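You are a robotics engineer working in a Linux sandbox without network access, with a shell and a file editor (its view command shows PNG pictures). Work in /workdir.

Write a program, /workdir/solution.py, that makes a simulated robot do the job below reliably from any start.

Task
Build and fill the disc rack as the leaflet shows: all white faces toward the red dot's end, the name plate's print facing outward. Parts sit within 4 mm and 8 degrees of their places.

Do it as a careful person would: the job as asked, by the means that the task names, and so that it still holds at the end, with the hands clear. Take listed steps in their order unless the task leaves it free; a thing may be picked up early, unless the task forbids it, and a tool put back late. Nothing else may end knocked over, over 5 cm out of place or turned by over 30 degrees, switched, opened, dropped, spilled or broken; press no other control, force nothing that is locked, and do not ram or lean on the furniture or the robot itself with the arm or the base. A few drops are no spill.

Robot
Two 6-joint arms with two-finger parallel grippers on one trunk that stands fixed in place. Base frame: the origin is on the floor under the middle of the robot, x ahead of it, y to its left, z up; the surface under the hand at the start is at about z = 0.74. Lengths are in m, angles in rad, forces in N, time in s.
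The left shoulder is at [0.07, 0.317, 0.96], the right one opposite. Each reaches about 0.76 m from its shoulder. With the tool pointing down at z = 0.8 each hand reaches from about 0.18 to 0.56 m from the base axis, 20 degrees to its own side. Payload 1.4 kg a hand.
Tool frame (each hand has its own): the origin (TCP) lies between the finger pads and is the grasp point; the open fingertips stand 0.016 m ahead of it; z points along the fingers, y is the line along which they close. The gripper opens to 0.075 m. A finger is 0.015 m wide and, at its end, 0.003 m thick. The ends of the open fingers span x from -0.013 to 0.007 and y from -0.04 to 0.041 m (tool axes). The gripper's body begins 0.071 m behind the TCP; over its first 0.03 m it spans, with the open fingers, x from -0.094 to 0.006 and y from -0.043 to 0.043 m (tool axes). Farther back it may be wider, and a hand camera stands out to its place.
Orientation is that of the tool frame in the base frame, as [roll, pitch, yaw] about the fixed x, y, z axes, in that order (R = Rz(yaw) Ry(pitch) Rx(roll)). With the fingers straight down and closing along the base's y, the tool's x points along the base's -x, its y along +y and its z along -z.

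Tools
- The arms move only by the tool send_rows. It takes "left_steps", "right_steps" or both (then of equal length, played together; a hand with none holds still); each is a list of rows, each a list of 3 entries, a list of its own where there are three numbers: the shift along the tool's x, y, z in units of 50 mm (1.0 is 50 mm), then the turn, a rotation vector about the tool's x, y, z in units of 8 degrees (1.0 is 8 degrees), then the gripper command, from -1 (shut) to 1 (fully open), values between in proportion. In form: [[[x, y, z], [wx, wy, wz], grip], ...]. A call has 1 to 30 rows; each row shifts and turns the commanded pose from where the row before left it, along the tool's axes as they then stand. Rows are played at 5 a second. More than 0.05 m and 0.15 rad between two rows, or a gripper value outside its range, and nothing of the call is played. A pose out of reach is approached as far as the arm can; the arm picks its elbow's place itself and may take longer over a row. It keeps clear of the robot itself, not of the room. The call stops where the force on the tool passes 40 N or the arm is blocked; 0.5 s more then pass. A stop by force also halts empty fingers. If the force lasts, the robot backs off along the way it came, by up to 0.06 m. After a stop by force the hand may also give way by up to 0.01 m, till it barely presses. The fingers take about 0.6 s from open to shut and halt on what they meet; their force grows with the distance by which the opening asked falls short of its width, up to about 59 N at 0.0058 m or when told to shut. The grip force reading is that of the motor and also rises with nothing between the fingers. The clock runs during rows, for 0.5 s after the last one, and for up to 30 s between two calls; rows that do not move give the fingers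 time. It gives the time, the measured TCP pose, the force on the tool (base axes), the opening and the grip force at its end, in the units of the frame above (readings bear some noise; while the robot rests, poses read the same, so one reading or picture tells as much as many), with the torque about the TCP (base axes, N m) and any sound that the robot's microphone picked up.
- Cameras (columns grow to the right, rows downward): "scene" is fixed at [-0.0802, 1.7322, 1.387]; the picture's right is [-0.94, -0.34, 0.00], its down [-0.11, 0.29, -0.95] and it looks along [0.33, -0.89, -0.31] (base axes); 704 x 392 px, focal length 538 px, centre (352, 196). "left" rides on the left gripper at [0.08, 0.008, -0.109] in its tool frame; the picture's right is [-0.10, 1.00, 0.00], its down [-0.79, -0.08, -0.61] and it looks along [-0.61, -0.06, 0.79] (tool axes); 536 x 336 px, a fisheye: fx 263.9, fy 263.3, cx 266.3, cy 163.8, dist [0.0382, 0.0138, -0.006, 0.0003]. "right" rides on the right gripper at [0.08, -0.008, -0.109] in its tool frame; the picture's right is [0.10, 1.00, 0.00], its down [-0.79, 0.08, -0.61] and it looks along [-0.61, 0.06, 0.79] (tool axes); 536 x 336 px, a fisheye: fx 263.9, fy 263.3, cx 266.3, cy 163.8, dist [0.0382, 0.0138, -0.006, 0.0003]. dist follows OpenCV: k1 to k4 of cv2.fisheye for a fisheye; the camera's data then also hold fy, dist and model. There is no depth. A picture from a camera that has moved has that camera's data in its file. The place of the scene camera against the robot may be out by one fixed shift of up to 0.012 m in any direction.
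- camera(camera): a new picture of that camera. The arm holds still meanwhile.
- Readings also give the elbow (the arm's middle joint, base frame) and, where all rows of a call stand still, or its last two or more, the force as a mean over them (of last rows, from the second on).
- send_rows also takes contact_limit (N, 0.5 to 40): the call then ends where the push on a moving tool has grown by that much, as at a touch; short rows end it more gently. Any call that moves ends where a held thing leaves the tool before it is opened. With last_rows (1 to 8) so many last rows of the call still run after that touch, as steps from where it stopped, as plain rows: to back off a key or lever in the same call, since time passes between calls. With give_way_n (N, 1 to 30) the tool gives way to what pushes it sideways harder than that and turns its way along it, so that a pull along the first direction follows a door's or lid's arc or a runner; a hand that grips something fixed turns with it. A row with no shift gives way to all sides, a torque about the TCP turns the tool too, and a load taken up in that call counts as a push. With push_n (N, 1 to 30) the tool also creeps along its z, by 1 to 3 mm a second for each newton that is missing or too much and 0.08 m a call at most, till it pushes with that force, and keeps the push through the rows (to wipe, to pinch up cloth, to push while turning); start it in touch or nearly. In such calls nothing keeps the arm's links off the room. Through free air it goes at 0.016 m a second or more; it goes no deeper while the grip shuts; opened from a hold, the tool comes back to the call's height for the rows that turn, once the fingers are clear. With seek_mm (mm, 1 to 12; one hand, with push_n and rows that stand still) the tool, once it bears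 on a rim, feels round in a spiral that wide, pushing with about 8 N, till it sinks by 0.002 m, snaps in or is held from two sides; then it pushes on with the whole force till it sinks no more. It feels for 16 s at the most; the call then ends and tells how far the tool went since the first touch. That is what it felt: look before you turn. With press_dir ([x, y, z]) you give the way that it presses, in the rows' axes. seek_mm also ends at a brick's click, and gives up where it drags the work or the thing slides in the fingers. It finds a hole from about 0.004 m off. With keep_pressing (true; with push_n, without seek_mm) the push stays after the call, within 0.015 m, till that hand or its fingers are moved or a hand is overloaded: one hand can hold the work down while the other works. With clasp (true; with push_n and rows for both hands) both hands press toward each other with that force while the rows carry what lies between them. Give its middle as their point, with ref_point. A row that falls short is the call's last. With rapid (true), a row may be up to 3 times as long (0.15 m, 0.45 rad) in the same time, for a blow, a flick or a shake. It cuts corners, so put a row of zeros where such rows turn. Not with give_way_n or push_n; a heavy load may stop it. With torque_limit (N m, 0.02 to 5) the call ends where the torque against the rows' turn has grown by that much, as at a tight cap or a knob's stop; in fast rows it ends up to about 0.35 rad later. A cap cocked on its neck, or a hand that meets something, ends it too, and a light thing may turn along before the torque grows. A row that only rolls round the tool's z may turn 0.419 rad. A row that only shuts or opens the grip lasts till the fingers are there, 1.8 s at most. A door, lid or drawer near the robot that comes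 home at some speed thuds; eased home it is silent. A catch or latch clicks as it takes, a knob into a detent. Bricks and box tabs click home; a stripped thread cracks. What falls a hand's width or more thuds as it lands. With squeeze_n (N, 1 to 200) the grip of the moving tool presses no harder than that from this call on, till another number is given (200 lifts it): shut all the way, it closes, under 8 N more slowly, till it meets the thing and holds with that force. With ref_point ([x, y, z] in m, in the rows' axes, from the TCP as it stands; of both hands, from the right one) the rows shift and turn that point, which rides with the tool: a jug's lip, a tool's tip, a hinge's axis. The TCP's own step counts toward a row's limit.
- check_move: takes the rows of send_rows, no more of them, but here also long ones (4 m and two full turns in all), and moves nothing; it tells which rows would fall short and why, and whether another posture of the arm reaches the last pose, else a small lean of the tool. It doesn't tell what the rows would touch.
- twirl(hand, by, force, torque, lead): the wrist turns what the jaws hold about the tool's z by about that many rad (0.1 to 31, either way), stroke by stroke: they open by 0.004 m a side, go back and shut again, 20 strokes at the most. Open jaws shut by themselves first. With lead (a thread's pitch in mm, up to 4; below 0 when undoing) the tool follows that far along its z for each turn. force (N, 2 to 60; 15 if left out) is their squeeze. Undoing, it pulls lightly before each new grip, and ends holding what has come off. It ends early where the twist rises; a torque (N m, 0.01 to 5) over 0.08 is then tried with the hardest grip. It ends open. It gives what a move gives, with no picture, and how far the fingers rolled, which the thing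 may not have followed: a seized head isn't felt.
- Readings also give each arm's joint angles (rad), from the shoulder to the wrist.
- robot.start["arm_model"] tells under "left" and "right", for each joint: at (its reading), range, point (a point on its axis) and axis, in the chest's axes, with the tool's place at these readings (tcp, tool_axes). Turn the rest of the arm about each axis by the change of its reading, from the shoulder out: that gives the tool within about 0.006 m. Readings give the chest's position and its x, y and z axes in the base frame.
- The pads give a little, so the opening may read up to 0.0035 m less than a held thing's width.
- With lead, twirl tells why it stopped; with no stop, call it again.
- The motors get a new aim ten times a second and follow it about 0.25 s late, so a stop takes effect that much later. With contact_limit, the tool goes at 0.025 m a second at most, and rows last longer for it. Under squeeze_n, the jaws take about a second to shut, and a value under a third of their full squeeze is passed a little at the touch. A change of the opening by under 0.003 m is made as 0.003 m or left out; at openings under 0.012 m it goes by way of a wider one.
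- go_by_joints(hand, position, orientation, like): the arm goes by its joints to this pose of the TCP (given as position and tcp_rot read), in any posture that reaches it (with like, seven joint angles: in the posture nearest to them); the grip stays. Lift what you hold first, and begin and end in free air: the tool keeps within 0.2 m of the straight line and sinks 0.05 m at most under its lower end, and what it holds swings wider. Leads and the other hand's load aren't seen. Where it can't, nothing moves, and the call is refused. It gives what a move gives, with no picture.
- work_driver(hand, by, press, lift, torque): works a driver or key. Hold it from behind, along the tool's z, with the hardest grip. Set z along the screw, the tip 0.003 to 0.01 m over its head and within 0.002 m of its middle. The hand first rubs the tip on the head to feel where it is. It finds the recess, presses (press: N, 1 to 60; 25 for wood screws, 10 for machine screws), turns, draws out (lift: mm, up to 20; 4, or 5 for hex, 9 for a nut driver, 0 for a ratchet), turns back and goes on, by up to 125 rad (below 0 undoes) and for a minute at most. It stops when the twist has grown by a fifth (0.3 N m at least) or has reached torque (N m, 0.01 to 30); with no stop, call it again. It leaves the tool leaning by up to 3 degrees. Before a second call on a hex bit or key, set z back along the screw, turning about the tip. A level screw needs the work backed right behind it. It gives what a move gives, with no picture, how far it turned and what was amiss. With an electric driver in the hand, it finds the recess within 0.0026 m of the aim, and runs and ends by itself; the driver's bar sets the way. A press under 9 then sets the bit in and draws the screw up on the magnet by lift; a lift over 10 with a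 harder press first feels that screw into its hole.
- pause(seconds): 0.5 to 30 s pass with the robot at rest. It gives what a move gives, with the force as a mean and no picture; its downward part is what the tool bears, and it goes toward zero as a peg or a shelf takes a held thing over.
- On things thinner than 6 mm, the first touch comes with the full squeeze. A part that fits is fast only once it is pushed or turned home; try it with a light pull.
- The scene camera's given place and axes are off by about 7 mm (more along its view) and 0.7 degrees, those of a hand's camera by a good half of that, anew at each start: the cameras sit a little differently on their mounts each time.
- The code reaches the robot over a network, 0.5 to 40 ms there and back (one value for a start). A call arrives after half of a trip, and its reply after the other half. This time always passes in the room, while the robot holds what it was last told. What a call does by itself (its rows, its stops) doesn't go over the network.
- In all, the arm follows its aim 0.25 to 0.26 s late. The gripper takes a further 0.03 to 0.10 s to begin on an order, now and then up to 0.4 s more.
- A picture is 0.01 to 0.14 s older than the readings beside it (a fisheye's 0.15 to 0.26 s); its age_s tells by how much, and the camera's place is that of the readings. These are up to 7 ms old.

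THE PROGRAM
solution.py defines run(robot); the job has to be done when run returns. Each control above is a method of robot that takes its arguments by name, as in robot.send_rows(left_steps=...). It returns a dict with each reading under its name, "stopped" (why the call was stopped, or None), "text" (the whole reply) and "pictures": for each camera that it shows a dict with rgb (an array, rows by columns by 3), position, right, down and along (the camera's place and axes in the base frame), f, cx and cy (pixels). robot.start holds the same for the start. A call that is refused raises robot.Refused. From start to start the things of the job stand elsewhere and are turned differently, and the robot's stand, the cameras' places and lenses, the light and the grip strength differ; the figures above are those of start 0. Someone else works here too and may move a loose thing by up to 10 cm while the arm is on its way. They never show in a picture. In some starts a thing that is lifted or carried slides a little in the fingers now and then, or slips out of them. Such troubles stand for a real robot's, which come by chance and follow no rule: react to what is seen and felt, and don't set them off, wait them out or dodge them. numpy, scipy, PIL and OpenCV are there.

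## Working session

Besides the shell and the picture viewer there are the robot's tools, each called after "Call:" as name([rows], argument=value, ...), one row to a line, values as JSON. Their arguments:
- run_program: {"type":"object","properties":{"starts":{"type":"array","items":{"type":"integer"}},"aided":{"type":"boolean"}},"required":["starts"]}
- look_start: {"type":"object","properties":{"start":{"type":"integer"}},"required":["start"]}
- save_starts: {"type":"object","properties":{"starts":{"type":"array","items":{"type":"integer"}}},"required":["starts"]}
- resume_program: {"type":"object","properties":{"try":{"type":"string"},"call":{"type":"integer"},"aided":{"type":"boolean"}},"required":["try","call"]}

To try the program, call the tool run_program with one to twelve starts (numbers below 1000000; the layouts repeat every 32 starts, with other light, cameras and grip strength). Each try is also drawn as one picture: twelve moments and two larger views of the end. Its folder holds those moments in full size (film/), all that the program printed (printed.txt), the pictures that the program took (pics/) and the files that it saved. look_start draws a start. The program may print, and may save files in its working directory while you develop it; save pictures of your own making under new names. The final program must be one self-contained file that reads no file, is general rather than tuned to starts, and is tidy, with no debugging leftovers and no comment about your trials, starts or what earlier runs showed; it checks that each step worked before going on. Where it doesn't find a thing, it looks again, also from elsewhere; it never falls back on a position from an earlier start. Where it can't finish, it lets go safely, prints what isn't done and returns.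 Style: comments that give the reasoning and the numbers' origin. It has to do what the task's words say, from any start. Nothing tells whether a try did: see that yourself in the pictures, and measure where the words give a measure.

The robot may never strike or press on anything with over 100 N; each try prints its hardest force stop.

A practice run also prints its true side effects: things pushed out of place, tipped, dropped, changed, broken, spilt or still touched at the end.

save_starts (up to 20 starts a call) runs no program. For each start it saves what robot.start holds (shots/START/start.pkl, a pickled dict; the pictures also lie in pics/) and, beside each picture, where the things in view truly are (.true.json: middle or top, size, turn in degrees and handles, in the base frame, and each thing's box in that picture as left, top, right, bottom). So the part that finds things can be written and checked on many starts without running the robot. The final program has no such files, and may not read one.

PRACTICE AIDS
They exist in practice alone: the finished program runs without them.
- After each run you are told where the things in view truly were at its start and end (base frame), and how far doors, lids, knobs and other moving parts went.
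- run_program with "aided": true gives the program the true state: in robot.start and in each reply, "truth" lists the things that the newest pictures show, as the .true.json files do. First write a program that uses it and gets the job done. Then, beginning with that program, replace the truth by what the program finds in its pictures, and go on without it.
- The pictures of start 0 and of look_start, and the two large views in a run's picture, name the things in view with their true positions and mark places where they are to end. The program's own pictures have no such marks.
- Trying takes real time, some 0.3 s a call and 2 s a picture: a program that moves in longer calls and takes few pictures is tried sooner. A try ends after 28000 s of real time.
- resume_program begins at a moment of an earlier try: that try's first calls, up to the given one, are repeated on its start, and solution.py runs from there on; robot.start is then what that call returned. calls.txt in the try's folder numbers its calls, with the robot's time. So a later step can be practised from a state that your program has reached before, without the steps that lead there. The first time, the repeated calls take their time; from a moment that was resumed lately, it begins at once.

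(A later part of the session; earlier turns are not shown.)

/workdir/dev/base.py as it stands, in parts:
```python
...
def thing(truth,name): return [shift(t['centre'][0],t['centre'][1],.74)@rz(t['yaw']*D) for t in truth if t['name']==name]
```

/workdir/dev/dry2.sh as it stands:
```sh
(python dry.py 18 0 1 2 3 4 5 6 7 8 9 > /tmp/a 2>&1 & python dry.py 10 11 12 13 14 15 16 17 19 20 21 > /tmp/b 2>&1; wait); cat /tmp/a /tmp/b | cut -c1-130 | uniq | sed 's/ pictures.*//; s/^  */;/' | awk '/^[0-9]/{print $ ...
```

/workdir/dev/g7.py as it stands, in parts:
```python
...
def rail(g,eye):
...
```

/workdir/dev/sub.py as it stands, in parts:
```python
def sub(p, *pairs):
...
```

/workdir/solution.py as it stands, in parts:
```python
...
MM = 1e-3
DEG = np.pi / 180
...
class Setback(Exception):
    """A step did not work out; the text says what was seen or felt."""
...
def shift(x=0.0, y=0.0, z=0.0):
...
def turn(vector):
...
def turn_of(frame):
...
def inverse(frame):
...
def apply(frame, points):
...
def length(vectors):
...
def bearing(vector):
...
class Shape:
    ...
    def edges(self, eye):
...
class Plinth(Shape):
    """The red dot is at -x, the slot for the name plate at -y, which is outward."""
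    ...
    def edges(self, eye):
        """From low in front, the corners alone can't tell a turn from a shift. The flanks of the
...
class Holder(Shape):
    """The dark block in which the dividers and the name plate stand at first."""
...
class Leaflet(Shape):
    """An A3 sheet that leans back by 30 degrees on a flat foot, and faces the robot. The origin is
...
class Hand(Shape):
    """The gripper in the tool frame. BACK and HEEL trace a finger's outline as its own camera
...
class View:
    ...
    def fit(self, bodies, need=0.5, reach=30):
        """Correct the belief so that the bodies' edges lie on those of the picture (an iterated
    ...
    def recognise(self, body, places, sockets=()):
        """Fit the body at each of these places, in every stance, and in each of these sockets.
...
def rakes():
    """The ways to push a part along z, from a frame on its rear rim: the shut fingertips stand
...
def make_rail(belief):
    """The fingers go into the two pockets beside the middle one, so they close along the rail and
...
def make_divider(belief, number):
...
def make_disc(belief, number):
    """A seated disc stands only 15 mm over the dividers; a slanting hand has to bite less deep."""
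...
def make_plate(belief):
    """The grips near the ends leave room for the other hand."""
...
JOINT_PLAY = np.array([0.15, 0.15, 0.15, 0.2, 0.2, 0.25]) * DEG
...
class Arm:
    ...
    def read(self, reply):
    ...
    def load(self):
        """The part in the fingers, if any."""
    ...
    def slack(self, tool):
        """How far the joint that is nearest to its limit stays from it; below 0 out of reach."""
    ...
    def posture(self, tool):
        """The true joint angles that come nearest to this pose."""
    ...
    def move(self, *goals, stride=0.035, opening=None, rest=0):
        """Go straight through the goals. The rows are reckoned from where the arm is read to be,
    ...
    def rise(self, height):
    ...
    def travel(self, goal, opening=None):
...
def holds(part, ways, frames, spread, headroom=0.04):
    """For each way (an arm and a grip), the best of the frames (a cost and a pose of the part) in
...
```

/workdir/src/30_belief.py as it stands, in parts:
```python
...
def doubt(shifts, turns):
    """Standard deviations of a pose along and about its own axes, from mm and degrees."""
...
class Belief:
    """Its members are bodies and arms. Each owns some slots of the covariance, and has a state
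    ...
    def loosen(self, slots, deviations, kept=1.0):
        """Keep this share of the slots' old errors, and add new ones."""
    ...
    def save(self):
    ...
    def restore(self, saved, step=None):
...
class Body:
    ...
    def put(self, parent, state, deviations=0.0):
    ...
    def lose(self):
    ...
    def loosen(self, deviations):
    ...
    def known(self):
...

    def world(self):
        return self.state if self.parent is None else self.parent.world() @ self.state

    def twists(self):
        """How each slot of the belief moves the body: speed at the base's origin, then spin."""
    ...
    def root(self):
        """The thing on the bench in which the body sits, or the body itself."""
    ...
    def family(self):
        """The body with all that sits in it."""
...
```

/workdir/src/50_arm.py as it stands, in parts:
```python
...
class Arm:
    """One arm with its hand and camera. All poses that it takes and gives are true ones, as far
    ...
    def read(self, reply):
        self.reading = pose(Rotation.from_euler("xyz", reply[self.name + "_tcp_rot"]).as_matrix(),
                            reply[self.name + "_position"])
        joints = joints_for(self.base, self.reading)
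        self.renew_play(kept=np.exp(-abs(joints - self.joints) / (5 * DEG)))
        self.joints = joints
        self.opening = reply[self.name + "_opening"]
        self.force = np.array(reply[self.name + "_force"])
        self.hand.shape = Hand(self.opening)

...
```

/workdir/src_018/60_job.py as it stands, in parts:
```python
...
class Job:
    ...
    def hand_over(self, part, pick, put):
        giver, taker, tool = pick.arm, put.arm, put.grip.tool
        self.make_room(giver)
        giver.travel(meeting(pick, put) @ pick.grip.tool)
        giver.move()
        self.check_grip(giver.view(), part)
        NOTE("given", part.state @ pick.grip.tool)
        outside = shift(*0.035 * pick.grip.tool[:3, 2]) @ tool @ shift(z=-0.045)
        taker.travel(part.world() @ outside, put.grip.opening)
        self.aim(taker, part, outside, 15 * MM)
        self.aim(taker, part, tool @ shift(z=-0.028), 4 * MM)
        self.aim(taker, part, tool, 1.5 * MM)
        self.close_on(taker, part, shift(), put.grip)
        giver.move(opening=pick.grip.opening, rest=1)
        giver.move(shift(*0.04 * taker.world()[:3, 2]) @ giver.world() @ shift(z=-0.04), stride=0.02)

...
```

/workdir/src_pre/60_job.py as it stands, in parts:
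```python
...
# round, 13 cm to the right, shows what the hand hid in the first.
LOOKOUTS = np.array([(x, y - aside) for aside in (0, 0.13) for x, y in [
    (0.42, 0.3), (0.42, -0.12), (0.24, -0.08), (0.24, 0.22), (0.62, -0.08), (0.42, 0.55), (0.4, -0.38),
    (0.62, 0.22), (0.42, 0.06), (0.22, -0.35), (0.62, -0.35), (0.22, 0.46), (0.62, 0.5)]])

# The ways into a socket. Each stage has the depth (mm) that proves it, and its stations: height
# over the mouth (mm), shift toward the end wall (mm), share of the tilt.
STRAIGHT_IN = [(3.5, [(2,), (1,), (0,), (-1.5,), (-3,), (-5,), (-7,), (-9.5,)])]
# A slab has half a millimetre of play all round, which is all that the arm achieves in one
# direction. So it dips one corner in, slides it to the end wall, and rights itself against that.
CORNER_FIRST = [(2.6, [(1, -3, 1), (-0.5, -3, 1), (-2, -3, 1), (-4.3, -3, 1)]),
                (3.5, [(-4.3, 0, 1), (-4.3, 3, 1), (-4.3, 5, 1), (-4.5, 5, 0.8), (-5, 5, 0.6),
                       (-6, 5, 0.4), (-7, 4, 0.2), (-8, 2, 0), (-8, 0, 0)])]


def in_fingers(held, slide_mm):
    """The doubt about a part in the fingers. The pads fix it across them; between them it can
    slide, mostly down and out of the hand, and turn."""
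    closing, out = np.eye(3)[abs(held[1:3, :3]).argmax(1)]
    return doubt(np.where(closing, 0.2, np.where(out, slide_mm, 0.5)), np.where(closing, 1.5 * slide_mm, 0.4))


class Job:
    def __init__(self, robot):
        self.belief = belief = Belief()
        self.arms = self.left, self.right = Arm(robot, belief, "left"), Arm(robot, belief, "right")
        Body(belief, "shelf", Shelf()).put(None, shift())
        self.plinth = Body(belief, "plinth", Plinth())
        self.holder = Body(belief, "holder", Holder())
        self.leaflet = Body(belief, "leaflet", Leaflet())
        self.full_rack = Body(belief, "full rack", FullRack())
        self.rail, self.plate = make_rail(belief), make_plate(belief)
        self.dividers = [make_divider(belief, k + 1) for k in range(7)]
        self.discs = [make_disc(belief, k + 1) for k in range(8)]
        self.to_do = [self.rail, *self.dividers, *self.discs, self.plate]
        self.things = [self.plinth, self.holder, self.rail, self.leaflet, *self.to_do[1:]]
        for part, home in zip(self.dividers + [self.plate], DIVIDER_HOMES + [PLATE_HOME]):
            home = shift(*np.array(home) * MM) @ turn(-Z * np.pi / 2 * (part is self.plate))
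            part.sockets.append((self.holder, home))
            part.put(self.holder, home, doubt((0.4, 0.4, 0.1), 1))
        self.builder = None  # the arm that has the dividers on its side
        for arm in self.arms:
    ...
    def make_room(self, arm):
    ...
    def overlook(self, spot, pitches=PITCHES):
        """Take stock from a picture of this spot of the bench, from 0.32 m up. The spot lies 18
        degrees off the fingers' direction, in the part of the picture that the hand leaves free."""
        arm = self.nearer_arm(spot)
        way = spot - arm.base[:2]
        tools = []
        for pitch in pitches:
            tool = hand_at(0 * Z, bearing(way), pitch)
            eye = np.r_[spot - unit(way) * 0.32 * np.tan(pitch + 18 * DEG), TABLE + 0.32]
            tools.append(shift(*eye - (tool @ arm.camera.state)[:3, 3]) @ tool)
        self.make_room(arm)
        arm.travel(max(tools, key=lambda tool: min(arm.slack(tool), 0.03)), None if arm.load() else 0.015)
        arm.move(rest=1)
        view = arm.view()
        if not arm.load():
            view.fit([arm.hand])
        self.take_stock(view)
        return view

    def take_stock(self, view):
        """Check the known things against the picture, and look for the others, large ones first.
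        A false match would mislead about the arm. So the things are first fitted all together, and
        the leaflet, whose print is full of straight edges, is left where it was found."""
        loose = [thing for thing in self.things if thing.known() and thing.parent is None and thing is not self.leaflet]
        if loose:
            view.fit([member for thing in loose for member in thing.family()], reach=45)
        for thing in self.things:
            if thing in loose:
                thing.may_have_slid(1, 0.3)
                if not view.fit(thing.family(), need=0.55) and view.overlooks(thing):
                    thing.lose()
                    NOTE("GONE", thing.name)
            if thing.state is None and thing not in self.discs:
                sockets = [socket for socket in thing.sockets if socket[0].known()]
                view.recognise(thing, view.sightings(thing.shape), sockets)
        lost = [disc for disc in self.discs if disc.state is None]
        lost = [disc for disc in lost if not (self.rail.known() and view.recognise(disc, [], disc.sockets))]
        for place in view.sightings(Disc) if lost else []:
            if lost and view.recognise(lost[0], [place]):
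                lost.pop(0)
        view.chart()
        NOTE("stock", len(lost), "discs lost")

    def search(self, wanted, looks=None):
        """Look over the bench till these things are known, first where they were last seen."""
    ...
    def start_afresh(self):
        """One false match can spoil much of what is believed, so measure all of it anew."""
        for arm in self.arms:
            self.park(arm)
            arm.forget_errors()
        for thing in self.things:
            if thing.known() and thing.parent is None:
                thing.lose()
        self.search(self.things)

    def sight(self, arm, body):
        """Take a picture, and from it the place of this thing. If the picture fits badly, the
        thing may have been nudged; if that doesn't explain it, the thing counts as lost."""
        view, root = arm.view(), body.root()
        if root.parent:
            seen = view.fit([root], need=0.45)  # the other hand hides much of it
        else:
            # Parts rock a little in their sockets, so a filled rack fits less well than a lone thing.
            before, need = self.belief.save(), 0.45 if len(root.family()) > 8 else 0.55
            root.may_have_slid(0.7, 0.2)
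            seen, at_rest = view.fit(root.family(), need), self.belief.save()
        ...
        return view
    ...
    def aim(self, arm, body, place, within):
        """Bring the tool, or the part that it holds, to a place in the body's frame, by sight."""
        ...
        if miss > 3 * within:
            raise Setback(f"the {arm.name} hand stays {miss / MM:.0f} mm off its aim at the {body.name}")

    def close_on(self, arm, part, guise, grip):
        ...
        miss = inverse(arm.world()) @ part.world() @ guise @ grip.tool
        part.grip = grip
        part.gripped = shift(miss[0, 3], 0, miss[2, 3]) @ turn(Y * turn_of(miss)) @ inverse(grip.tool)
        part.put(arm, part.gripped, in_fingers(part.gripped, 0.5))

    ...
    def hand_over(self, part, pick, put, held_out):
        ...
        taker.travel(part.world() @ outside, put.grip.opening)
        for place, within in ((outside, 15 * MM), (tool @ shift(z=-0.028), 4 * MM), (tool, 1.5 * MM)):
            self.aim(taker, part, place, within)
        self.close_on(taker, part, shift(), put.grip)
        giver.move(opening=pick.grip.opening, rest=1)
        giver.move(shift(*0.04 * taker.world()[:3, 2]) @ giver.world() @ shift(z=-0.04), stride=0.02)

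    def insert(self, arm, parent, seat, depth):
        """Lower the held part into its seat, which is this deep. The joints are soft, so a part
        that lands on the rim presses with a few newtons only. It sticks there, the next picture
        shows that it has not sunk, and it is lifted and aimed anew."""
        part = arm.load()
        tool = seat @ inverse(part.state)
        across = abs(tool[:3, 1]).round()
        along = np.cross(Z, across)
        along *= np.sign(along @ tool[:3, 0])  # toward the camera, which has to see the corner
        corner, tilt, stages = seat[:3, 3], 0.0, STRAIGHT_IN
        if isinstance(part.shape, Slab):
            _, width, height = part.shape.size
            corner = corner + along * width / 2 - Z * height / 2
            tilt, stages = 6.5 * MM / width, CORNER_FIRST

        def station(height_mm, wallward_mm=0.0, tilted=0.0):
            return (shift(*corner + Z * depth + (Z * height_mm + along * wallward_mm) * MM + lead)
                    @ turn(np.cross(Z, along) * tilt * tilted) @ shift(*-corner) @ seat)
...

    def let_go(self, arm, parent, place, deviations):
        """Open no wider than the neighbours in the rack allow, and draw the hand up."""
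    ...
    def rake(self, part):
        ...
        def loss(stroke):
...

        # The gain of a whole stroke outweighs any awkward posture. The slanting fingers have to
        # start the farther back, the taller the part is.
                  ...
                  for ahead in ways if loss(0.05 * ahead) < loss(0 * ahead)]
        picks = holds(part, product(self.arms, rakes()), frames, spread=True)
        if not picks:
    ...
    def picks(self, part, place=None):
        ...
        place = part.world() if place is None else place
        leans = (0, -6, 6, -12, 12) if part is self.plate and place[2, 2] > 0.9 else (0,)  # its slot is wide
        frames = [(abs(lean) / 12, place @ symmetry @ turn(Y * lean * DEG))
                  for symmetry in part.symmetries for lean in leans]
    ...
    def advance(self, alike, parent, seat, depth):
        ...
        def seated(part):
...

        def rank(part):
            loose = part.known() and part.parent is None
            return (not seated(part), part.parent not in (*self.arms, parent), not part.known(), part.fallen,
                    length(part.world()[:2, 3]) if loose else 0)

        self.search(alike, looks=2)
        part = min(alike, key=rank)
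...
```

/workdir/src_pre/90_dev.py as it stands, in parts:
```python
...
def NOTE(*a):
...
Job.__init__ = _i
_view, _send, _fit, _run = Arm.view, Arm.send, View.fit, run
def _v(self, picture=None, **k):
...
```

```bash
cd /workdir/dev && python3 - <<'EOF'
from sub import sub
sub('src/60_job.py',
('''LOOKOUTS = np.array(''','''class Job:'''),
'''LOOKOUTS = np.array([(x, y - aside) for aside in (0, 0.13) for x, y in [
    (0.42, 0.3), (0.42, -0.12), (0.24, -0.08), (0.24, 0.22), (0.62, -0.08), (0.42, 0.55),
    (0.4, -0.38), (0.62, 0.22), (0.42, 0.06), (0.22, -0.35), (0.62, -0.35), (0.22, 0.46),
    (0.62, 0.5)]])


def in_fingers(held, slide_mm):
    """The doubt about a part in the fingers. The pads fix it across them; between them it can
    slide, mostly down and out of the hand, and turn."""
    closing, out = np.eye(3)[abs(held[1:3, :3]).argmax(1)]
    return doubt(np.where(closing, 0.2, np.where(out, slide_mm, 0.5)),
                 np.where(closing, 1.5 * slide_mm, 0.4))


class Entry:
    """The way of a held part into a seat of this depth, in the frame of the seat's parent.
    The joints are soft, so a part that lands on the rim presses with a few newtons only. It
    sticks there, and the next picture shows that it has not sunk.

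    Each stage has the depth (mm) that proves it, and its stations: the height over the mouth (mm),
    the shift toward the end wall (mm) and the share of the tilt."""
    STRAIGHT = [(3.5, [(height, 0, 0) for height in (2, 1, 0, -1.5, -3, -5, -7, -9.5)])]
    # A slab has half a millimetre of play all round, which the arm achieves in one direction at
    # best. So it dips one corner in, slides it to the end wall, and rights itself against that.
    CORNER_FIRST = [(2.6, [(1, -3, 1), (-0.5, -3, 1), (-2, -3, 1), (-4.3, -3, 1)]),
                    (3.5, [(-4.3, 0, 1), (-4.3, 3, 1), (-4.3, 5, 1), (-4.5, 5, 0.8), (-5, 5, 0.6),
                           (-6, 5, 0.4), (-7, 4, 0.2), (-8, 2, 0), (-8, 0, 0)])]

    def __init__(self, arm, parent, seat, depth):
        self.arm, self.parent, self.seat, self.depth = arm, parent, seat, depth
        self.part = arm.load()
        tool = seat @ inverse(self.part.state)
        self.across = abs(tool[:3, 1]).round()
        along = np.cross(Z, self.across)
        self.along = along * np.sign(along @ tool[:3, 0])  # the camera has to see the low corner
        self.corner, self.tilt, self.stages = seat[:3, 3], 0.0, self.STRAIGHT
        if isinstance(self.part.shape, Slab):
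            _, width, height = self.part.shape.size
            self.corner = self.corner + self.along * width / 2 - Z * height / 2
            self.tilt, self.stages = 6.5 * MM / width, self.CORNER_FIRST
        # From the corner's place at the mouth: where it is aimed, and where it has got to.
        self.lead = self.got = np.zeros(3)

    def station(self, height_mm, wallward_mm, tilted):
        way = Z * (self.depth + height_mm * MM) + self.along * wallward_mm * MM + self.lead
        return (shift(*self.corner + way) @ turn(np.cross(Z, self.along) * self.tilt * tilted)
                @ shift(*-self.corner) @ self.seat)

    def above(self, height):
        return shift(z=height) @ self.station(*self.stages[0][1][0])

    def lower(self, places, stride=0.035):
        """Move the part through these places, and give how deep it is then seen to be."""
        arm, part, parent = self.arm, self.part, self.parent
        tools = [parent.world() @ place @ inverse(part.state) for place in places]
        arm.move(*tools, stride=stride, rest=1)
        arm.belief.loosen(arm.slots[6:12], 2.4 * JOINT_PLAY)  # a touch bends the arm
        view = arm.view()
        view.fit(parent.root().family())
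        view.fit([part], need=0.1)
        offset = inverse(parent.world()) @ part.world() @ inverse(self.seat)
        self.got = apply(offset, self.corner) - self.corner - Z * self.depth
        NOTE({4: "A", 8: "A", 9: "B", 1: "C" if stride < .01 else "R"}[len(places)], part.name, np.array([self.got @ self.across, -self.got @ self.along, self.got[2]]) / MM, turn_of(inverse(self.seat) @ inverse(parent.world()) @ part.world()) / DEG, arm.force)
        return -self.got[2]

    def attempt(self):
        """Go through the stages and on down to the seat. Gives whether the part is in."""
        for number, (proof_mm, rows) in enumerate(self.stages):
            sunk = self.lower([self.station(*row) for row in rows])
            if sunk < proof_mm * MM and number == 0 and abs(self.got @ self.across) < 0.5 * MM:
                sunk = self.lower([self.station(*rows[-1])])  # well aimed: the arm may only lag
            if sunk < proof_mm * MM:
                return False
        # A part that is 10 mm in falls home when let go; pulled out, it could lift the rail.
        home = self.depth - 2.5 * MM
        return any(self.lower([self.seat], stride=0.004) > enough
                   for enough in (home, home, min(home, 10 * MM)))

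    def adjust(self, misses):
        """Aim a little against the last miss. In case the sight is off, stray farther each time,
        on a spiral that steps by the golden angle."""
        miss = np.clip(self.got @ self.across, -1.5 * MM, 1.5 * MM) * self.across
        if self.stages is self.STRAIGHT:
            miss += np.clip(self.got @ self.along, -5 * MM, 5 * MM) * self.along
        stray = np.cos(2.4 * misses) * self.across + np.sin(2.4 * misses) * self.along
        self.lead = 0.1 * MM * misses * stray - 0.3 * miss


''',
'''        arm.travel(max(tools, key=lambda tool: min(arm.slack(tool), 0.03)), None if arm.load() else 0.015)
''','''        steepest = max(tools, key=lambda tool: min(arm.slack(tool), 0.03))
        arm.travel(steepest, opening=None if arm.load() else 0.015)
''',
'''        loose = [thing for thing in self.things if thing.known() and thing.parent is None and thing is not self.leaflet]
''','''        loose = [thing for thing in self.things if thing.loose() and thing is not self.leaflet]
''',
'''        lost = [disc for disc in lost if not (self.rail.known() and view.recognise(disc, [], disc.sockets))]
''','''        if self.rail.known():
            lost = [disc for disc in lost if not view.recognise(disc, [], disc.sockets)]
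''',
'''            if thing.known() and thing.parent is None:
                thing.lose()''','''            if thing.loose():
                thing.lose()''',
'''            # Parts rock a little in their sockets, so a filled rack fits less well than a lone thing.
''','''            # Parts rock a little in their sockets, so a filled rack fits less well than one thing.
''',
'''            raise Setback(f"the {arm.name} hand stays {miss / MM:.0f} mm off its aim at the {body.name}")
''','''            raise Setback(f"the hand stays {miss / MM:.0f} mm off its aim at the {body.name}")
''',
'''        part.grip = grip
        part.gripped = shift(miss[0, 3], 0, miss[2, 3]) @ turn(Y * turn_of(miss)) @ inverse(grip.tool)
''','''        miss = shift(miss[0, 3], 0, miss[2, 3]) @ turn(Y * turn_of(miss))
        part.grip, part.gripped = grip, miss @ inverse(grip.tool)
''',
'''        for place, within in ((outside, 15 * MM), (tool @ shift(z=-0.028), 4 * MM), (tool, 1.5 * MM)):
            self.aim(taker, part, place, within)
''','''        self.aim(taker, part, outside, 15 * MM)
        self.aim(taker, part, tool @ shift(z=-0.028), 4 * MM)
        self.aim(taker, part, tool, 1.5 * MM)
''',
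'''        giver.move(shift(*0.04 * taker.world()[:3, 2]) @ giver.world() @ shift(z=-0.04), stride=0.02)
''','''        away = shift(*0.04 * taker.world()[:3, 2])
        giver.move(away @ giver.world() @ shift(z=-0.04), stride=0.02)
''',
('''    def insert(self, arm, parent, seat, depth):''','''    def let_go('''),
'''    def insert(self, arm, parent, seat, depth):
        """Put the held part into its seat; if it catches, lift it and aim anew."""
        entry = Entry(arm, parent, seat, depth)
        self.make_room(arm)
        arm.travel(parent.world() @ entry.above(33 * MM) @ inverse(entry.part.state))
        self.aim(arm, parent, entry.above(33 * MM), 6 * MM)
        for misses in range(10):
            self.aim(arm, parent, entry.above(2 * MM), 1.3 * MM)
            unbent = self.belief.save()
            if entry.attempt():
                return
            self.belief.restore(unbent)
            arm.rise(16 * MM - entry.got[2])
            entry.adjust(misses)
        raise Setback(f"the {entry.part.name} does not go in")

''',
('''        # The gain of a whole stroke outweighs''','''        picks = holds(part, product(self.arms, rakes())'''),
'''        def rear_rim(ahead):
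            """The slanting fingers have to start the farther back, the taller the part is."""
            start = here[:3, 3] + ahead * (around @ (ahead - Z / 2)).min()
            return shift(*start) @ turn(Z * bearing(ahead)) @ turn(Y * np.pi / 2)

        # The gain of a whole stroke outweighs any awkward posture.
        frames = [(60 * loss(0.05 * ahead), rear_rim(ahead))
                  for ahead in ways if loss(0.05 * ahead) < loss(0 * ahead)]
''',
'''        leans = (0, -6, 6, -12, 12) if part is self.plate and place[2, 2] > 0.9 else (0,)  # its slot is wide
''','''        # The name plate's slot in the holder is wide, so a slanting hand may tip it there.
        leans = (0, -6, 6, -12, 12) if part is self.plate and place[2, 2] > 0.9 else (0,)
''',
('''        def rank(part):''','''        self.search(alike'''),
'''        def rank(part):
            return (not seated(part), part.parent not in (*self.arms, parent), not part.known(),
                    part.fallen, length(part.world()[:2, 3]) if part.loose() else 0)

''')
sub('src/30_belief.py','''    def world(self):
''','''    def loose(self):
        return self.known() and self.parent is None

    def world(self):
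''')
EOF
cd .. && ./build.sh final && awk 'length>100{print FILENAME":"FNR": "$0}' solution.py; cd dev; cat > same.py <<'EOF'
import glob,types,sys,numpy as np
def ld(d):
    S=types.ModuleType('m')
    for f in sorted(glob.glob(f'/workdir/{d}/[0-8]*.py')): exec(open(f).read(),S.__dict__)
    return S
A,B=ld(sys.argv[1]),ld('src')
def sig(S):
    b=S.Belief(); out=[]; eye=np.array([.05,.12,.15]); srt=lambda a:a[np.lexsort(a.round(9).T)]
    P=[S.make_rail(b),S.make_divider(b,1),S.make_disc(b,1),S.make_plate(b)]
    for sh in [p.shape for p in P]+[S.Plinth(),S.Holder(),S.Leaflet(),S.Hand(.02)]:
        out+=[srt(sh.edges(eye)),srt(sh.points)]+[srt(getattr(sh,k)) for k in('inside','outside') if hasattr(sh,k)]
    for G in [p.grips for p in P]+[S.rakes()]: out.append(np.array([np.r_[g.tool.ravel(),g.width,g.opening,g.cost] for g in G]))
    out+=[np.array(p.symmetries) for p in P]
    P[0].put(None,S.shift(.1,.2,.3)@S.turn((.3,.2,.5))); out.append(P[0].twists())
    return out
print([a.shape==b.shape and np.allclose(a,b) for a,b in zip(sig(A),sig(B))])
EOF
python3 same.py src_pre; python3 - <<'EOF'
import ast,re
s=open('/workdir/solution.py').read(); t=ast.parse(s)
names={n.name for n in ast.walk(t) if isinstance(n,(ast.FunctionDef,ast.ClassDef))}|{n.id for n in ast.walk(t) if isinstance(n,ast.Name) and isinstance(n.ctx,ast.Store)}|{n.attr for n in ast.walk(t) if isinstance(n,ast.Attribute) and isinstance(n.ctx,ast.Store)}
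used={n.id for n in ast.walk(t) if isinstance(n,ast.Name) and isinstance(n.ctx,ast.Load)}|{n.attr for n in ast.walk(t) if isinstance(n,ast.Attribute) and isinstance(n.ctx,ast.Load)}
print(names-used)
for f in ast.walk(t):
    if isinstance(f,ast.FunctionDef):
        u={n.id for n in ast.walk(f) if isinstance(n,ast.Name) and isinstance(n.ctx,ast.Load)}
        st={n.id for n in ast.walk(f) if isinstance(n,ast.Name) and isinstance(n.ctx,ast.Store)}|{a.arg for a in f.args.args}
        if st-u-{'self','_'}: print(f.name,st-u-{'self','_'})
EOF
```

```text
1950 solution.py
[True, True, True, True, True, True, True, True, True, True, True, True, True, True, True, True, True, True, True, True, True, True, True, True, True, True, True, True, True, True, True, True, True, True, True, True, True, True, True, True]
{'_', 'run', 'force'}
edges {'eye'}
edges {'eye'}
```

```bash
cd /workdir/dev && python3 - <<'EOF'
from sub import sub
sub('src/50_arm.py','''        self.force = np.array(reply[self.name + "_force"])
''','')
sub('src/90_dev.py','''_view, _send, _fit, _run =''','''_read = Arm.read
def _r(self, reply):
    _read(self, reply); self.force = np.array(reply[self.name + "_force"])
Arm.read = _r
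_view, _send, _fit, _run =''')
EOF
(timeout 500 python dry.py 18 0 3 > /tmp/a 2>&1 & timeout 500 python dry.py 13 7 9 11 > /tmp/b 2>&1; wait); cat /tmp/a /tmp/b | cut -c1-130 | uniq | sed 's/ pictures.*//; s/^  */;/' | awk '/^[0-9]/{print $0 s; s=""; next}{s=s $0}' | cut -c1-200; cd ..; ./build.sh
```

```text
18 148s 31;RELAY disc no. 1 right 0.11;RELAY disc no. 3 right 0.12;RELAY rail left 0.26;PLAN rail left 0.93 left 1.6 13 13
0 85s 17;AttributeError: 'Arm' object has no attribute 'force';RELAY rail left 0.34
3 61s 14;AttributeError: 'Arm' object has no attribute 'force'
13 118s 23;AttributeError: 'Arm' object has no attribute 'force';RELAY disc no. 2 left 0.11;RELAY disc no. 8 right 0.81;RELAY rail left 0.21
7 62s 14;AttributeError: 'Arm' object has no attribute 'force'
9 72s 15;AttributeError: 'Arm' object has no attribute 'force';RELAY rail left 2.59
11 78s 17;AttributeError: 'Arm' object has no attribute 'force';RELAY disc no. 8 left 3.24
2013 solution.py
```

```bash
cd /workdir/dev && sed -i 's/^    return S$/    S.Arm.force=np.zeros(3); return S/' dbg.py
(timeout 500 python dry.py 18 0 3 > /tmp/a 2>&1 & timeout 500 python dry.py 13 7 9 11 > /tmp/b 2>&1; wait); cat /tmp/a /tmp/b | cut -c1-130 | uniq | sed 's/ pictures.*//; s/^  */;/' | awk '/^[0-9]/{print $0 s; s=""; next}{s=s $0}' | cut -c1-200
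```

```text
18 795s 215;RELAY disc no. 1 right 0.11;RELAY disc no. 3 right 0.12;RELAY rail left 0.26;PLAN rail left 0.93 left 1.6 13 13;PULL [-0.12  0.2 ];DRAG disc no. 7 [ 0.21 -0.36];DRAG disc no. 7 [ 0.22 -0.3
0 640s 188;RELAY rail left 0.34;PLAN name plate left 1.51 left 0.31 6 6
3 664s 192;PULL [ 0.   -0.04];DRAG disc no. 8 [0.7 0. ];DRAG disc no. 8 [ 0.67 -0.01]
13 686s 195;RELAY disc no. 2 left 0.11;RELAY disc no. 8 right 0.81;RELAY rail left 0.21;PULL [ 0.06 -0.18]
7 637s 188;DRAG name plate [0.6  0.52];PLAN name plate left 1.62 left 0.51 21 21
9 664s 192;RELAY rail left 2.59;DRAG disc no. 7 [ 0.18 -0.04];DRAG disc no. 7 [ 0.19 -0.  ];PLAN disc no. 8 right 1.94 left 0.1 10 0
11 650s 192;RELAY disc no. 8 left 3.24;PULL [ 0.   -0.04];RELAY disc no. 7 left 1.14
```

Call:
run_program(starts=[224,225,228,230,234,235,237,241,245])

```text
start 224: the program ran to its end; ended at 1036 s after 832 calls; force stops 0; side effects: none; picture: runs/030_start224/film.png
truly, at the start (base frame, m): rack plinth middle [0.496, 0.232, 0.761], turned -103.0 degrees; rack rail middle [0.295, 0.183, 0.764], turned 71.0 degrees; divider middle [0.393, 0.561, 0.767], turned -52.0 degrees; divider middle [0.415, 0.532, 0.767], turned -52.0 degrees; divider middle [0.438, 0.504, 0.767], turned -52.0 degrees; divider middle [0.46, 0.476, 0.767], turned -52.0 degrees; divider middle [0.445, 0.601, 0.767], turned -52.0 degrees; divider middle [0.467, 0.573, 0.767], turned -52.0 degrees; divider middle [0.489, 0.545, 0.767], turned -52.0 degrees; name plate middle [0.521, 0.592, 0.761], turned -52.0 degrees; show disc middle [0.477, -0.176, 0.745], turned 44.0 degrees; show disc middle [0.32, -0.074, 0.745], turned -112.0 degrees; show disc middle [0.357, 0.014,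 0.745], turned -73.0 degrees; show disc middle [0.427, 0.025, 0.745], turned -72.0 degrees; show disc middle [0.411, -0.088, 0.745], turned -81.0 degrees; show disc middle [0.271, 0.019, 0.745], turned 87.0 degrees
truly, at the end (base frame, m): rack plinth middle [0.496, 0.232, 0.761], turned -103.0 degrees; rack rail middle [0.513, 0.228, 0.792], turned -103.0 degrees; divider middle [0.525, 0.284, 0.795], turned -103.0 degrees; divider middle [0.521, 0.266, 0.795], turned -103.0 degrees; divider middle [0.517, 0.247, 0.795], turned -103.0 degrees; divider middle [0.513, 0.228, 0.795], turned -103.0 degrees; name plate middle [0.455, 0.241, 0.774], turned -103.0 degrees; show disc middle [0.503, 0.18, 0.809], turned 168.0 degrees; show disc middle [0.524, 0.275, 0.809], turned 168.0 degrees; show disc middle [0.52, 0.256, 0.809], turned -13.0 degrees; show disc middle [0.511, 0.218, 0.809], turned 168.0 degrees; show disc middle [0.515, 0.237, 0.809], turned 167.0 degrees; show disc middle [0.528, 0.294, 0.809], turned 167.0 degrees; show disc middle [0.507, 0.199, 0.809], turned 167.0 degrees; show disc middle [0.497, 0.161, 0.809], turned -13.0 degrees; slotted block middle [0.468, 0.55, 0.748], turned -52.0 degrees
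Trying again, as the divider no. 5 does not go in.
robot 1036s, real 1324s, cpu 185s, 277 pictures

start 225: the program ran to its end; ended at 830 s after 656 calls; force stops 0; side effects: none; picture: runs/030_start225/film.png
truly, at the start (base frame, m): rack plinth middle [0.491, 0.236, 0.761], turned -102.0 degrees; rack rail middle [0.28, 0.29, 0.764], turned -37.0 degrees; divider middle [0.4, 0.546, 0.767], turned -79.0 degrees; divider middle [0.407, 0.51, 0.767], turned -79.0 degrees; divider middle [0.414, 0.475, 0.767], turned -79.0 degrees; divider middle [0.421, 0.44, 0.767], turned -79.0 degrees; divider middle [0.465, 0.559, 0.767], turned -79.0 degrees; divider middle [0.472, 0.523, 0.767], turned -79.0 degrees; divider middle [0.479, 0.488, 0.767], turned -79.0 degrees; name plate middle [0.529, 0.516, 0.761], turned -79.0 degrees; show disc middle [0.257, -0.067, 0.745], turned -118.0 degrees; show disc middle [0.245, 0.012, 0.745], turned -105.0 degrees; show disc middle [0.597, -0.099, 0.745], turned 31.0 degrees; show disc middle [0.398, 0.021, 0.745], turned -97.0 degrees; show disc middle [0.498, -0.046, 0.745], turned -79.0 degrees; show disc middle [0.49, -0.188, 0.745], turned -24.0 degrees
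truly, at the end (base frame, m): rack plinth middle [0.491, 0.236, 0.761], turned -102.0 degrees; rack rail middle [0.508, 0.232, 0.792], turned 78.0 degrees; divider middle [0.508, 0.232, 0.795], turned -102.0 degrees; divider middle [0.503, 0.213, 0.795], turned -102.0 degrees; divider middle [0.499, 0.194, 0.795], turned -102.0 degrees; divider middle [0.495, 0.175, 0.795], turned -102.0 degrees; name plate middle [0.45, 0.244, 0.774], turned -102.0 degrees; show disc middle [0.518, 0.28, 0.809], turned 168.0 degrees; show disc middle [0.523, 0.299, 0.809], turned -12.0 degrees; show disc middle [0.493, 0.165, 0.809], turned 168.0 degrees; show disc middle [0.509, 0.242, 0.809], turned 168.0 degrees; show disc middle [0.506, 0.222, 0.809], turned 168.0 degrees; show disc middle [0.502, 0.203, 0.809], turned -12.0 degrees; show disc middle [0.498, 0.184, 0.809], turned 167.0 degrees; show disc middle [0.514, 0.261, 0.809], turned -12.0 degrees; slotted block middle [0.462, 0.503, 0.748], turned -79.0 degrees
Trying again, as the rail is not where it was.
robot 830s, real 1024s, cpu 122s, 219 pictures

start 228: the program ran to its end; ended at 870 s after 680 calls; force stops 0; side effects: none; picture: runs/030_start228/film.png
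truly, at the start (base frame, m): rack plinth middle [0.618, 0.208, 0.761], turned -104.0 degrees; rack rail middle [0.415, 0.208, 0.764], turned -100.0 degrees; divider middle [0.431, 0.545, 0.767], turned -80.0 degrees; divider middle [0.438, 0.51, 0.767], turned -80.0 degrees; divider middle [0.444, 0.474, 0.767], turned -80.0 degrees; divider middle [0.45, 0.439, 0.767], turned -80.0 degrees; divider middle [0.496, 0.557, 0.767], turned -80.0 degrees; divider middle [0.503, 0.521, 0.767], turned -80.0 degrees; divider middle [0.509, 0.486, 0.767], turned -80.0 degrees; name plate middle [0.559, 0.513, 0.761], turned -80.0 degrees; show disc middle [0.68, 0.0, 0.745], turned 83.0 degrees; show disc middle [0.448, -0.065, 0.745], turned -63.0 degrees; show disc middle [0.333, -0.142, 0.745], turned 41.0 degrees; show disc middle [0.492, 0.014, 0.745], turned -72.0 degrees; show disc middle [0.602, -0.081, 0.745], turned -95.0 degrees; show disc middle [0.458, -0.204, 0.745], turned -136.0 degrees
truly, at the end (base frame, m): rack plinth middle [0.522, 0.231, 0.761], turned -104.0 degrees; rack rail middle [0.539, 0.226, 0.792], turned -104.0 degrees; divider middle [0.553, 0.283, 0.795], turned -104.0 degrees; divider middle [0.549, 0.264, 0.795], turned -104.0 degrees; divider middle [0.544, 0.245, 0.795], turned -104.0 degrees; divider middle [0.539, 0.226, 0.795], turned -104.0 degrees; name plate middle [0.481, 0.241, 0.774], turned -103.0 degrees; show disc middle [0.523, 0.161, 0.809], turned 166.0 degrees; show disc middle [0.546, 0.255, 0.809], turned 166.0 degrees; show disc middle [0.556, 0.292, 0.809], turned 166.0 degrees; show disc middle [0.541, 0.236, 0.809], turned 166.0 degrees; show disc middle [0.528, 0.178, 0.809], turned 166.0 degrees; show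 disc middle [0.536, 0.216, 0.809], turned -14.0 degrees; show disc middle [0.532, 0.199, 0.809], turned 166.0 degrees; show disc middle [0.55, 0.273, 0.809], turned 166.0 degrees; slotted block middle [0.492, 0.501, 0.748], turned -80.0 degrees
robot 870s, real 1110s, cpu 130s, 226 pictures

start 230: the program ran to its end; ended at 939 s after 748 calls; force stops 0; side effects: none; picture: runs/030_start230/film.png
truly, at the start (base frame, m): rack plinth middle [0.461, 0.171, 0.761], turned -93.0 degrees; rack rail middle [0.288, 0.285, 0.764], turned -50.0 degrees; divider middle [0.431, 0.511, 0.767], turned -92.0 degrees; divider middle [0.43, 0.475, 0.767], turned -92.0 degrees; divider middle [0.429, 0.439, 0.767], turned -92.0 degrees; divider middle [0.428, 0.403, 0.767], turned -92.0 degrees; divider middle [0.497, 0.509, 0.767], turned -92.0 degrees; divider middle [0.496, 0.473, 0.767], turned -92.0 degrees; divider middle [0.495, 0.437, 0.767], turned -92.0 degrees; name plate middle [0.55, 0.453, 0.761], turned -92.0 degrees; show disc middle [0.571, 0.169, 0.745], turned -69.0 degrees; show disc middle [0.364, -0.091, 0.745], turned -59.0 degrees; show disc middle [0.346, 0.058, 0.745], turned 86.0 degrees; show disc middle [0.386, -0.013, 0.745], turned -92.0 degrees; show disc middle [0.448, -0.017, 0.745], turned -87.0 degrees; show disc middle [0.46, -0.147, 0.745], turned -58.0 degrees
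truly, at the end (base frame, m): rack plinth middle [0.461, 0.171, 0.761], turned -93.0 degrees; rack rail middle [0.479, 0.171, 0.792], turned 87.0 degrees; divider middle [0.481, 0.23, 0.795], turned -93.0 degrees; divider middle [0.481, 0.21, 0.795], turned -93.0 degrees; divider middle [0.479, 0.19, 0.795], turned -93.0 degrees; divider middle [0.478, 0.171, 0.795], turned -93.0 degrees; divider middle [0.478, 0.152, 0.795], turned -93.0 degrees; name plate middle [0.419, 0.174, 0.774], turned -93.0 degrees; show disc middle [0.481, 0.221, 0.809], turned -3.0 degrees; show disc middle [0.479, 0.181, 0.809], turned 177.0 degrees; show disc middle [0.48, 0.2, 0.809], turned 177.0 degrees; show disc middle [0.478, 0.161, 0.809], turned 177.0 degrees; show disc middle [0.477, 0.142, 0.809], turned 177.0 degrees; show disc middle [0.476, 0.122, 0.809], turned -3.0 degrees; show disc middle [0.474, 0.103, 0.809], turned 177.0 degrees; show disc middle [0.483, 0.239, 0.809], turned -3.0 degrees
Trying again, as no free place is known for the rail.
robot 939s, real 1183s, cpu 150s, 248 pictures

start 234: the program ran to its end; ended at 1016 s after 797 calls; force stops 0; side effects: none; picture: runs/030_start234/film.png
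truly, at the start (base frame, m): rack plinth middle [0.513, 0.17, 0.761], turned -95.0 degrees; rack rail middle [0.293, 0.245, 0.764], turned -132.0 degrees; divider middle [0.376, 0.539, 0.767], turned -98.0 degrees; divider middle [0.371, 0.504, 0.767], turned -98.0 degrees; divider middle [0.366, 0.468, 0.767], turned -98.0 degrees; divider middle [0.361, 0.432, 0.767], turned -98.0 degrees; divider middle [0.442, 0.53, 0.767], turned -98.0 degrees; divider middle [0.436, 0.494, 0.767], turned -98.0 degrees; divider middle [0.431, 0.459, 0.767], turned -98.0 degrees; name plate middle [0.487, 0.469, 0.761], turned -98.0 degrees; show disc middle [0.51, -0.145, 0.745], turned -94.0 degrees; show disc middle [0.373, 0.016, 0.745], turned -104.0 degrees; show disc middle [0.262, 0.089, 0.745], turned -161.0 degrees; show disc middle [0.448, -0.016, 0.745], turned -93.0 degrees; show disc middle [0.374, -0.12, 0.745], turned -80.0 degrees; show disc middle [0.229, -0.178, 0.745], turned 71.0 degrees
truly, at the end (base frame, m): rack plinth middle [0.513, 0.17, 0.761], turned -95.0 degrees; rack rail middle [0.53, 0.168, 0.792], turned -95.0 degrees; divider middle [0.53, 0.168, 0.795], turned -95.0 degrees; divider middle [0.529, 0.148, 0.795], turned -95.0 degrees; divider middle [0.527, 0.129, 0.795], turned -95.0 degrees; divider middle [0.525, 0.109, 0.795], turned -95.0 degrees; name plate middle [0.471, 0.173, 0.774], turned -95.0 degrees; show disc middle [0.525, 0.099, 0.809], turned -5.0 degrees; show disc middle [0.531, 0.177, 0.809], turned 175.0 degrees; show disc middle [0.534, 0.216, 0.809], turned 175.0 degrees; show disc middle [0.528, 0.138, 0.809], turned 175.0 degrees; show disc middle [0.529, 0.158, 0.809], turned 175.0 degrees; show disc middle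 [0.533, 0.196, 0.809], turned 175.0 degrees; show disc middle [0.526, 0.119, 0.809], turned 175.0 degrees; show disc middle [0.536, 0.235, 0.809], turned -5.0 degrees; slotted block middle [0.42, 0.478, 0.748], turned -98.0 degrees
robot 1016s, real 1313s, cpu 197s, 261 pictures

start 235: the program ran to its end; ended at 957 s after 768 calls; force stops 0; side effects: none; picture: runs/030_start235/film.png
truly, at the start (base frame, m): rack plinth middle [0.575, 0.28, 0.761], turned -90.0 degrees; rack rail middle [0.409, 0.293, 0.764], turned 66.0 degrees; divider middle [0.414, 0.612, 0.767], turned -102.0 degrees; divider middle [0.406, 0.577, 0.767], turned -102.0 degrees; divider middle [0.399, 0.542, 0.767], turned -102.0 degrees; divider middle [0.392, 0.507, 0.767], turned -102.0 degrees; divider middle [0.478, 0.599, 0.767], turned -102.0 degrees; divider middle [0.471, 0.564, 0.767], turned -102.0 degrees; divider middle [0.464, 0.529, 0.767], turned -102.0 degrees; name plate middle [0.52, 0.535, 0.761], turned -102.0 degrees; show disc middle [0.53, -0.122, 0.745], turned 171.0 degrees; show disc middle [0.394, -0.012, 0.745], turned -119.0 degrees; show disc middle [0.349, 0.125, 0.745], turned 92.0 degrees; show disc middle [0.439, 0.121, 0.745], turned -98.0 degrees; show disc middle [0.49, 0.019, 0.745], turned -103.0 degrees; show disc middle [0.414, -0.088, 0.745], turned 95.0 degrees
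truly, at the end (base frame, m): rack plinth middle [0.546, 0.28, 0.761], turned -90.0 degrees; rack rail middle [0.564, 0.28, 0.792], turned 90.0 degrees; divider middle [0.564, 0.241, 0.795], turned -90.0 degrees; divider middle [0.564, 0.221, 0.795], turned -90.0 degrees; name plate middle [0.504, 0.28, 0.774], turned -90.0 degrees; show disc middle [0.564, 0.231, 0.809], turned 180.0 degrees; show disc middle [0.564, 0.31, 0.809], turned -180.0 degrees; show disc middle [0.564, 0.329, 0.809], turned 180.0 degrees; show disc middle [0.564, 0.27, 0.809], turned 180.0 degrees; show disc middle [0.563, 0.251, 0.809], turned 180.0 degrees; show disc middle [0.564, 0.29, 0.809], turned 180.0 degrees; show disc middle [0.563, 0.211, 0.809], turned 0.0 degrees; show disc middle [0.564, 0.348, 0.809], turned 0.0 degrees; slotted block middle [0.454, 0.549, 0.748], turned -102.0 degrees
robot 957s, real 1160s, cpu 141s, 249 pictures

start 237: the program ran to its end; ended at 926 s after 718 calls; force stops 0; side effects: none; picture: runs/030_start237/film.png
truly, at the start (base frame, m): rack plinth middle [0.655, 0.172, 0.761], turned -92.0 degrees; rack rail middle [0.444, 0.154, 0.764], turned 32.0 degrees; divider middle [0.383, 0.406, 0.767], turned -74.0 degrees; divider middle [0.393, 0.372, 0.767], turned -74.0 degrees; divider middle [0.402, 0.337, 0.767], turned -74.0 degrees; divider middle [0.412, 0.302, 0.767], turned -74.0 degrees; divider middle [0.447, 0.424, 0.767], turned -74.0 degrees; divider middle [0.456, 0.389, 0.767], turned -74.0 degrees; divider middle [0.466, 0.355, 0.767], turned -74.0 degrees; name plate middle [0.513, 0.386, 0.761], turned -74.0 degrees; show disc middle [0.37, -0.012, 0.745], turned -114.0 degrees; show disc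 middle [0.504, -0.102, 0.745], turned -58.0 degrees; show disc middle [0.414, -0.278, 0.745], turned -141.0 degrees; show disc middle [0.489, 0.031, 0.745], turned -70.0 degrees; show disc middle [0.628, -0.107, 0.745], turned -64.0 degrees; show disc middle [0.573, -0.334, 0.745], turned 57.0 degrees
truly, at the end (base frame, m): rack plinth middle [0.478, 0.118, 0.761], turned -91.0 degrees; rack rail middle [0.496, 0.118, 0.792], turned 89.0 degrees; divider middle [0.497, 0.176, 0.795], turned -91.0 degrees; divider middle [0.497, 0.157, 0.795], turned -91.0 degrees; divider middle [0.496, 0.137, 0.795], turned -91.0 degrees; name plate middle [0.436, 0.119, 0.774], turned -91.0 degrees; show disc middle [0.497, 0.166, 0.809], turned -1.0 degrees; show disc middle [0.495, 0.109, 0.809], turned 179.0 degrees; show disc middle [0.496, 0.128, 0.809], turned 0.0 degrees; show disc middle [0.497, 0.186, 0.809], turned 179.0 degrees; show disc middle [0.495, 0.069, 0.809], turned 178.0 degrees; show disc middle [0.494, 0.049, 0.809], turned 179.0 degrees; show disc middle [0.496, 0.148, 0.809], turned 179.0 degrees; show disc middle [0.495, 0.088, 0.809], turned -1.0 degrees; slotted block middle [0.448, 0.368, 0.748], turned -74.0 degrees
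Trying again, as no free place is known for the rail.
robot 926s, real 1111s, cpu 140s, 230 pictures

start 241: the program ran to its end; ended at 1088 s after 768 calls; force stops 0; side effects: none; picture: runs/030_start241/film.png
truly, at the start (base frame, m): rack plinth middle [0.458, 0.109, 0.761], turned -75.0 degrees; rack rail middle [0.296, 0.402, 0.764], turned 75.0 degrees; divider middle [0.445, 0.451, 0.767], turned -99.0 degrees; divider middle [0.44, 0.415, 0.767], turned -99.0 degrees; divider middle [0.434, 0.38, 0.767], turned -99.0 degrees; divider middle [0.429, 0.344, 0.767], turned -99.0 degrees; divider middle [0.511, 0.441, 0.767], turned -99.0 degrees; divider middle [0.505, 0.405, 0.767], turned -99.0 degrees; divider middle [0.5, 0.37, 0.767], turned -99.0 degrees; name plate middle [0.556, 0.379, 0.761], turned -99.0 degrees; show disc middle [0.199, -0.059, 0.745], turned 95.0 degrees; show disc middle [0.371, -0.147, 0.745], turned -76.0 degrees; show disc middle [0.213, -0.193, 0.745], turned -143.0 degrees; show disc middle [0.442, -0.099, 0.745], turned -91.0 degrees; show disc middle [0.463, -0.178, 0.745], turned -68.0 degrees; show disc middle [0.333, -0.308, 0.745], turned 98.0 degrees
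truly, at the end (base frame, m): rack plinth middle [0.458, 0.109, 0.761], turned -75.0 degrees; rack rail middle [0.475, 0.113, 0.792], turned 105.0 degrees; divider middle [0.461, 0.17, 0.795], turned -75.0 degrees; divider middle [0.466, 0.151, 0.795], turned -75.0 degrees; divider middle [0.47, 0.132, 0.795], turned -75.0 degrees; divider middle [0.475, 0.113, 0.795], turned -75.0 degrees; divider middle [0.481, 0.094, 0.795], turned -75.0 degrees; divider middle [0.485, 0.075, 0.795], turned -75.0 degrees; divider middle [0.49, 0.056, 0.795], turned -75.0 degrees; name plate middle [0.418, 0.098, 0.774], turned -75.0 degrees; show disc middle [0.457, 0.179, 0.809], turned -165.0 degrees; show disc middle [0.468, 0.141, 0.809], turned -165.0 degrees; show disc middle [0.462, 0.161, 0.809], turned -165.0 degrees; show disc middle [0.473, 0.123, 0.809], turned -165.0 degrees; show disc middle [0.482, 0.085, 0.809], turned -165.0 degrees; show disc middle [0.478, 0.104, 0.809], turned -165.0 degrees
Trying again, as the holder is not where it was.
Trying again, as the holder is not where it was.
Trying again, as the holder is not where it was.
Trying again, as the holder is not where it was.
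Trying again, as the holder is not where it was.
Trying again, as the holder is not where it was.
Trying again, as the holder is not where it was.
Trying again, as the holder is not where it was.
robot 1088s, real 1350s, cpu 228s, 249 pictures

start 245: the program ran to its end; ended at 796 s after 622 calls; force stops 0; side effects: none; picture: runs/030_start245/film.png
truly, at the start (base frame, m): rack plinth middle [0.498, 0.107, 0.761], turned 89.0 degrees; rack rail middle [0.318, 0.184, 0.764], turned -99.0 degrees; divider middle [0.441, 0.512, 0.767], turned -120.0 degrees; divider middle [0.423, 0.481, 0.767], turned -120.0 degrees; divider middle [0.405, 0.449, 0.767], turned -120.0 degrees; divider middle [0.388, 0.418, 0.767], turned -120.0 degrees; divider middle [0.498, 0.479, 0.767], turned -120.0 degrees; divider middle [0.481, 0.448, 0.767], turned -120.0 degrees; divider middle [0.463, 0.417, 0.767], turned -120.0 degrees; name plate middle [0.519, 0.405, 0.761], turned -120.0 degrees; show disc middle [0.617, -0.234, 0.745], turned 177.0 degrees; show disc middle [0.359, -0.033, 0.745], turned -126.0 degrees; show disc middle [0.395, -0.196, 0.745], turned 151.0 degrees; show disc middle [0.418, -0.107, 0.745], turned -109.0 degrees; show disc middle [0.513, -0.208, 0.745], turned -108.0 degrees; show disc middle [0.606, -0.164, 0.745], turned -30.0 degrees
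truly, at the end (base frame, m): rack plinth middle [0.495, 0.108, 0.761], turned 89.0 degrees; rack rail middle [0.477, 0.107, 0.792], turned -91.0 degrees; divider middle [0.477, 0.166, 0.795], turned -91.0 degrees; name plate middle [0.537, 0.106, 0.774], turned 89.0 degrees; show disc middle [0.478, 0.176, 0.809], turned -1.0 degrees; show disc middle [0.476, 0.039, 0.809], turned -1.0 degrees; show disc middle [0.476, 0.079, 0.809], turned -1.0 degrees; show disc middle [0.476, 0.058, 0.809], turned -1.0 degrees; show disc middle [0.477, 0.118, 0.809], turned -1.0 degrees; show disc middle [0.478, 0.156, 0.809], turned 180.0 degrees; show disc middle [0.477, 0.097, 0.809], turned 0.0 degrees; show disc middle [0.478, 0.136, 0.809], turned -1.0 degrees; slotted block middle [0.46, 0.439, 0.748], turned -120.0 degrees
robot 796s, real 961s, cpu 108s, 205 pictures
```

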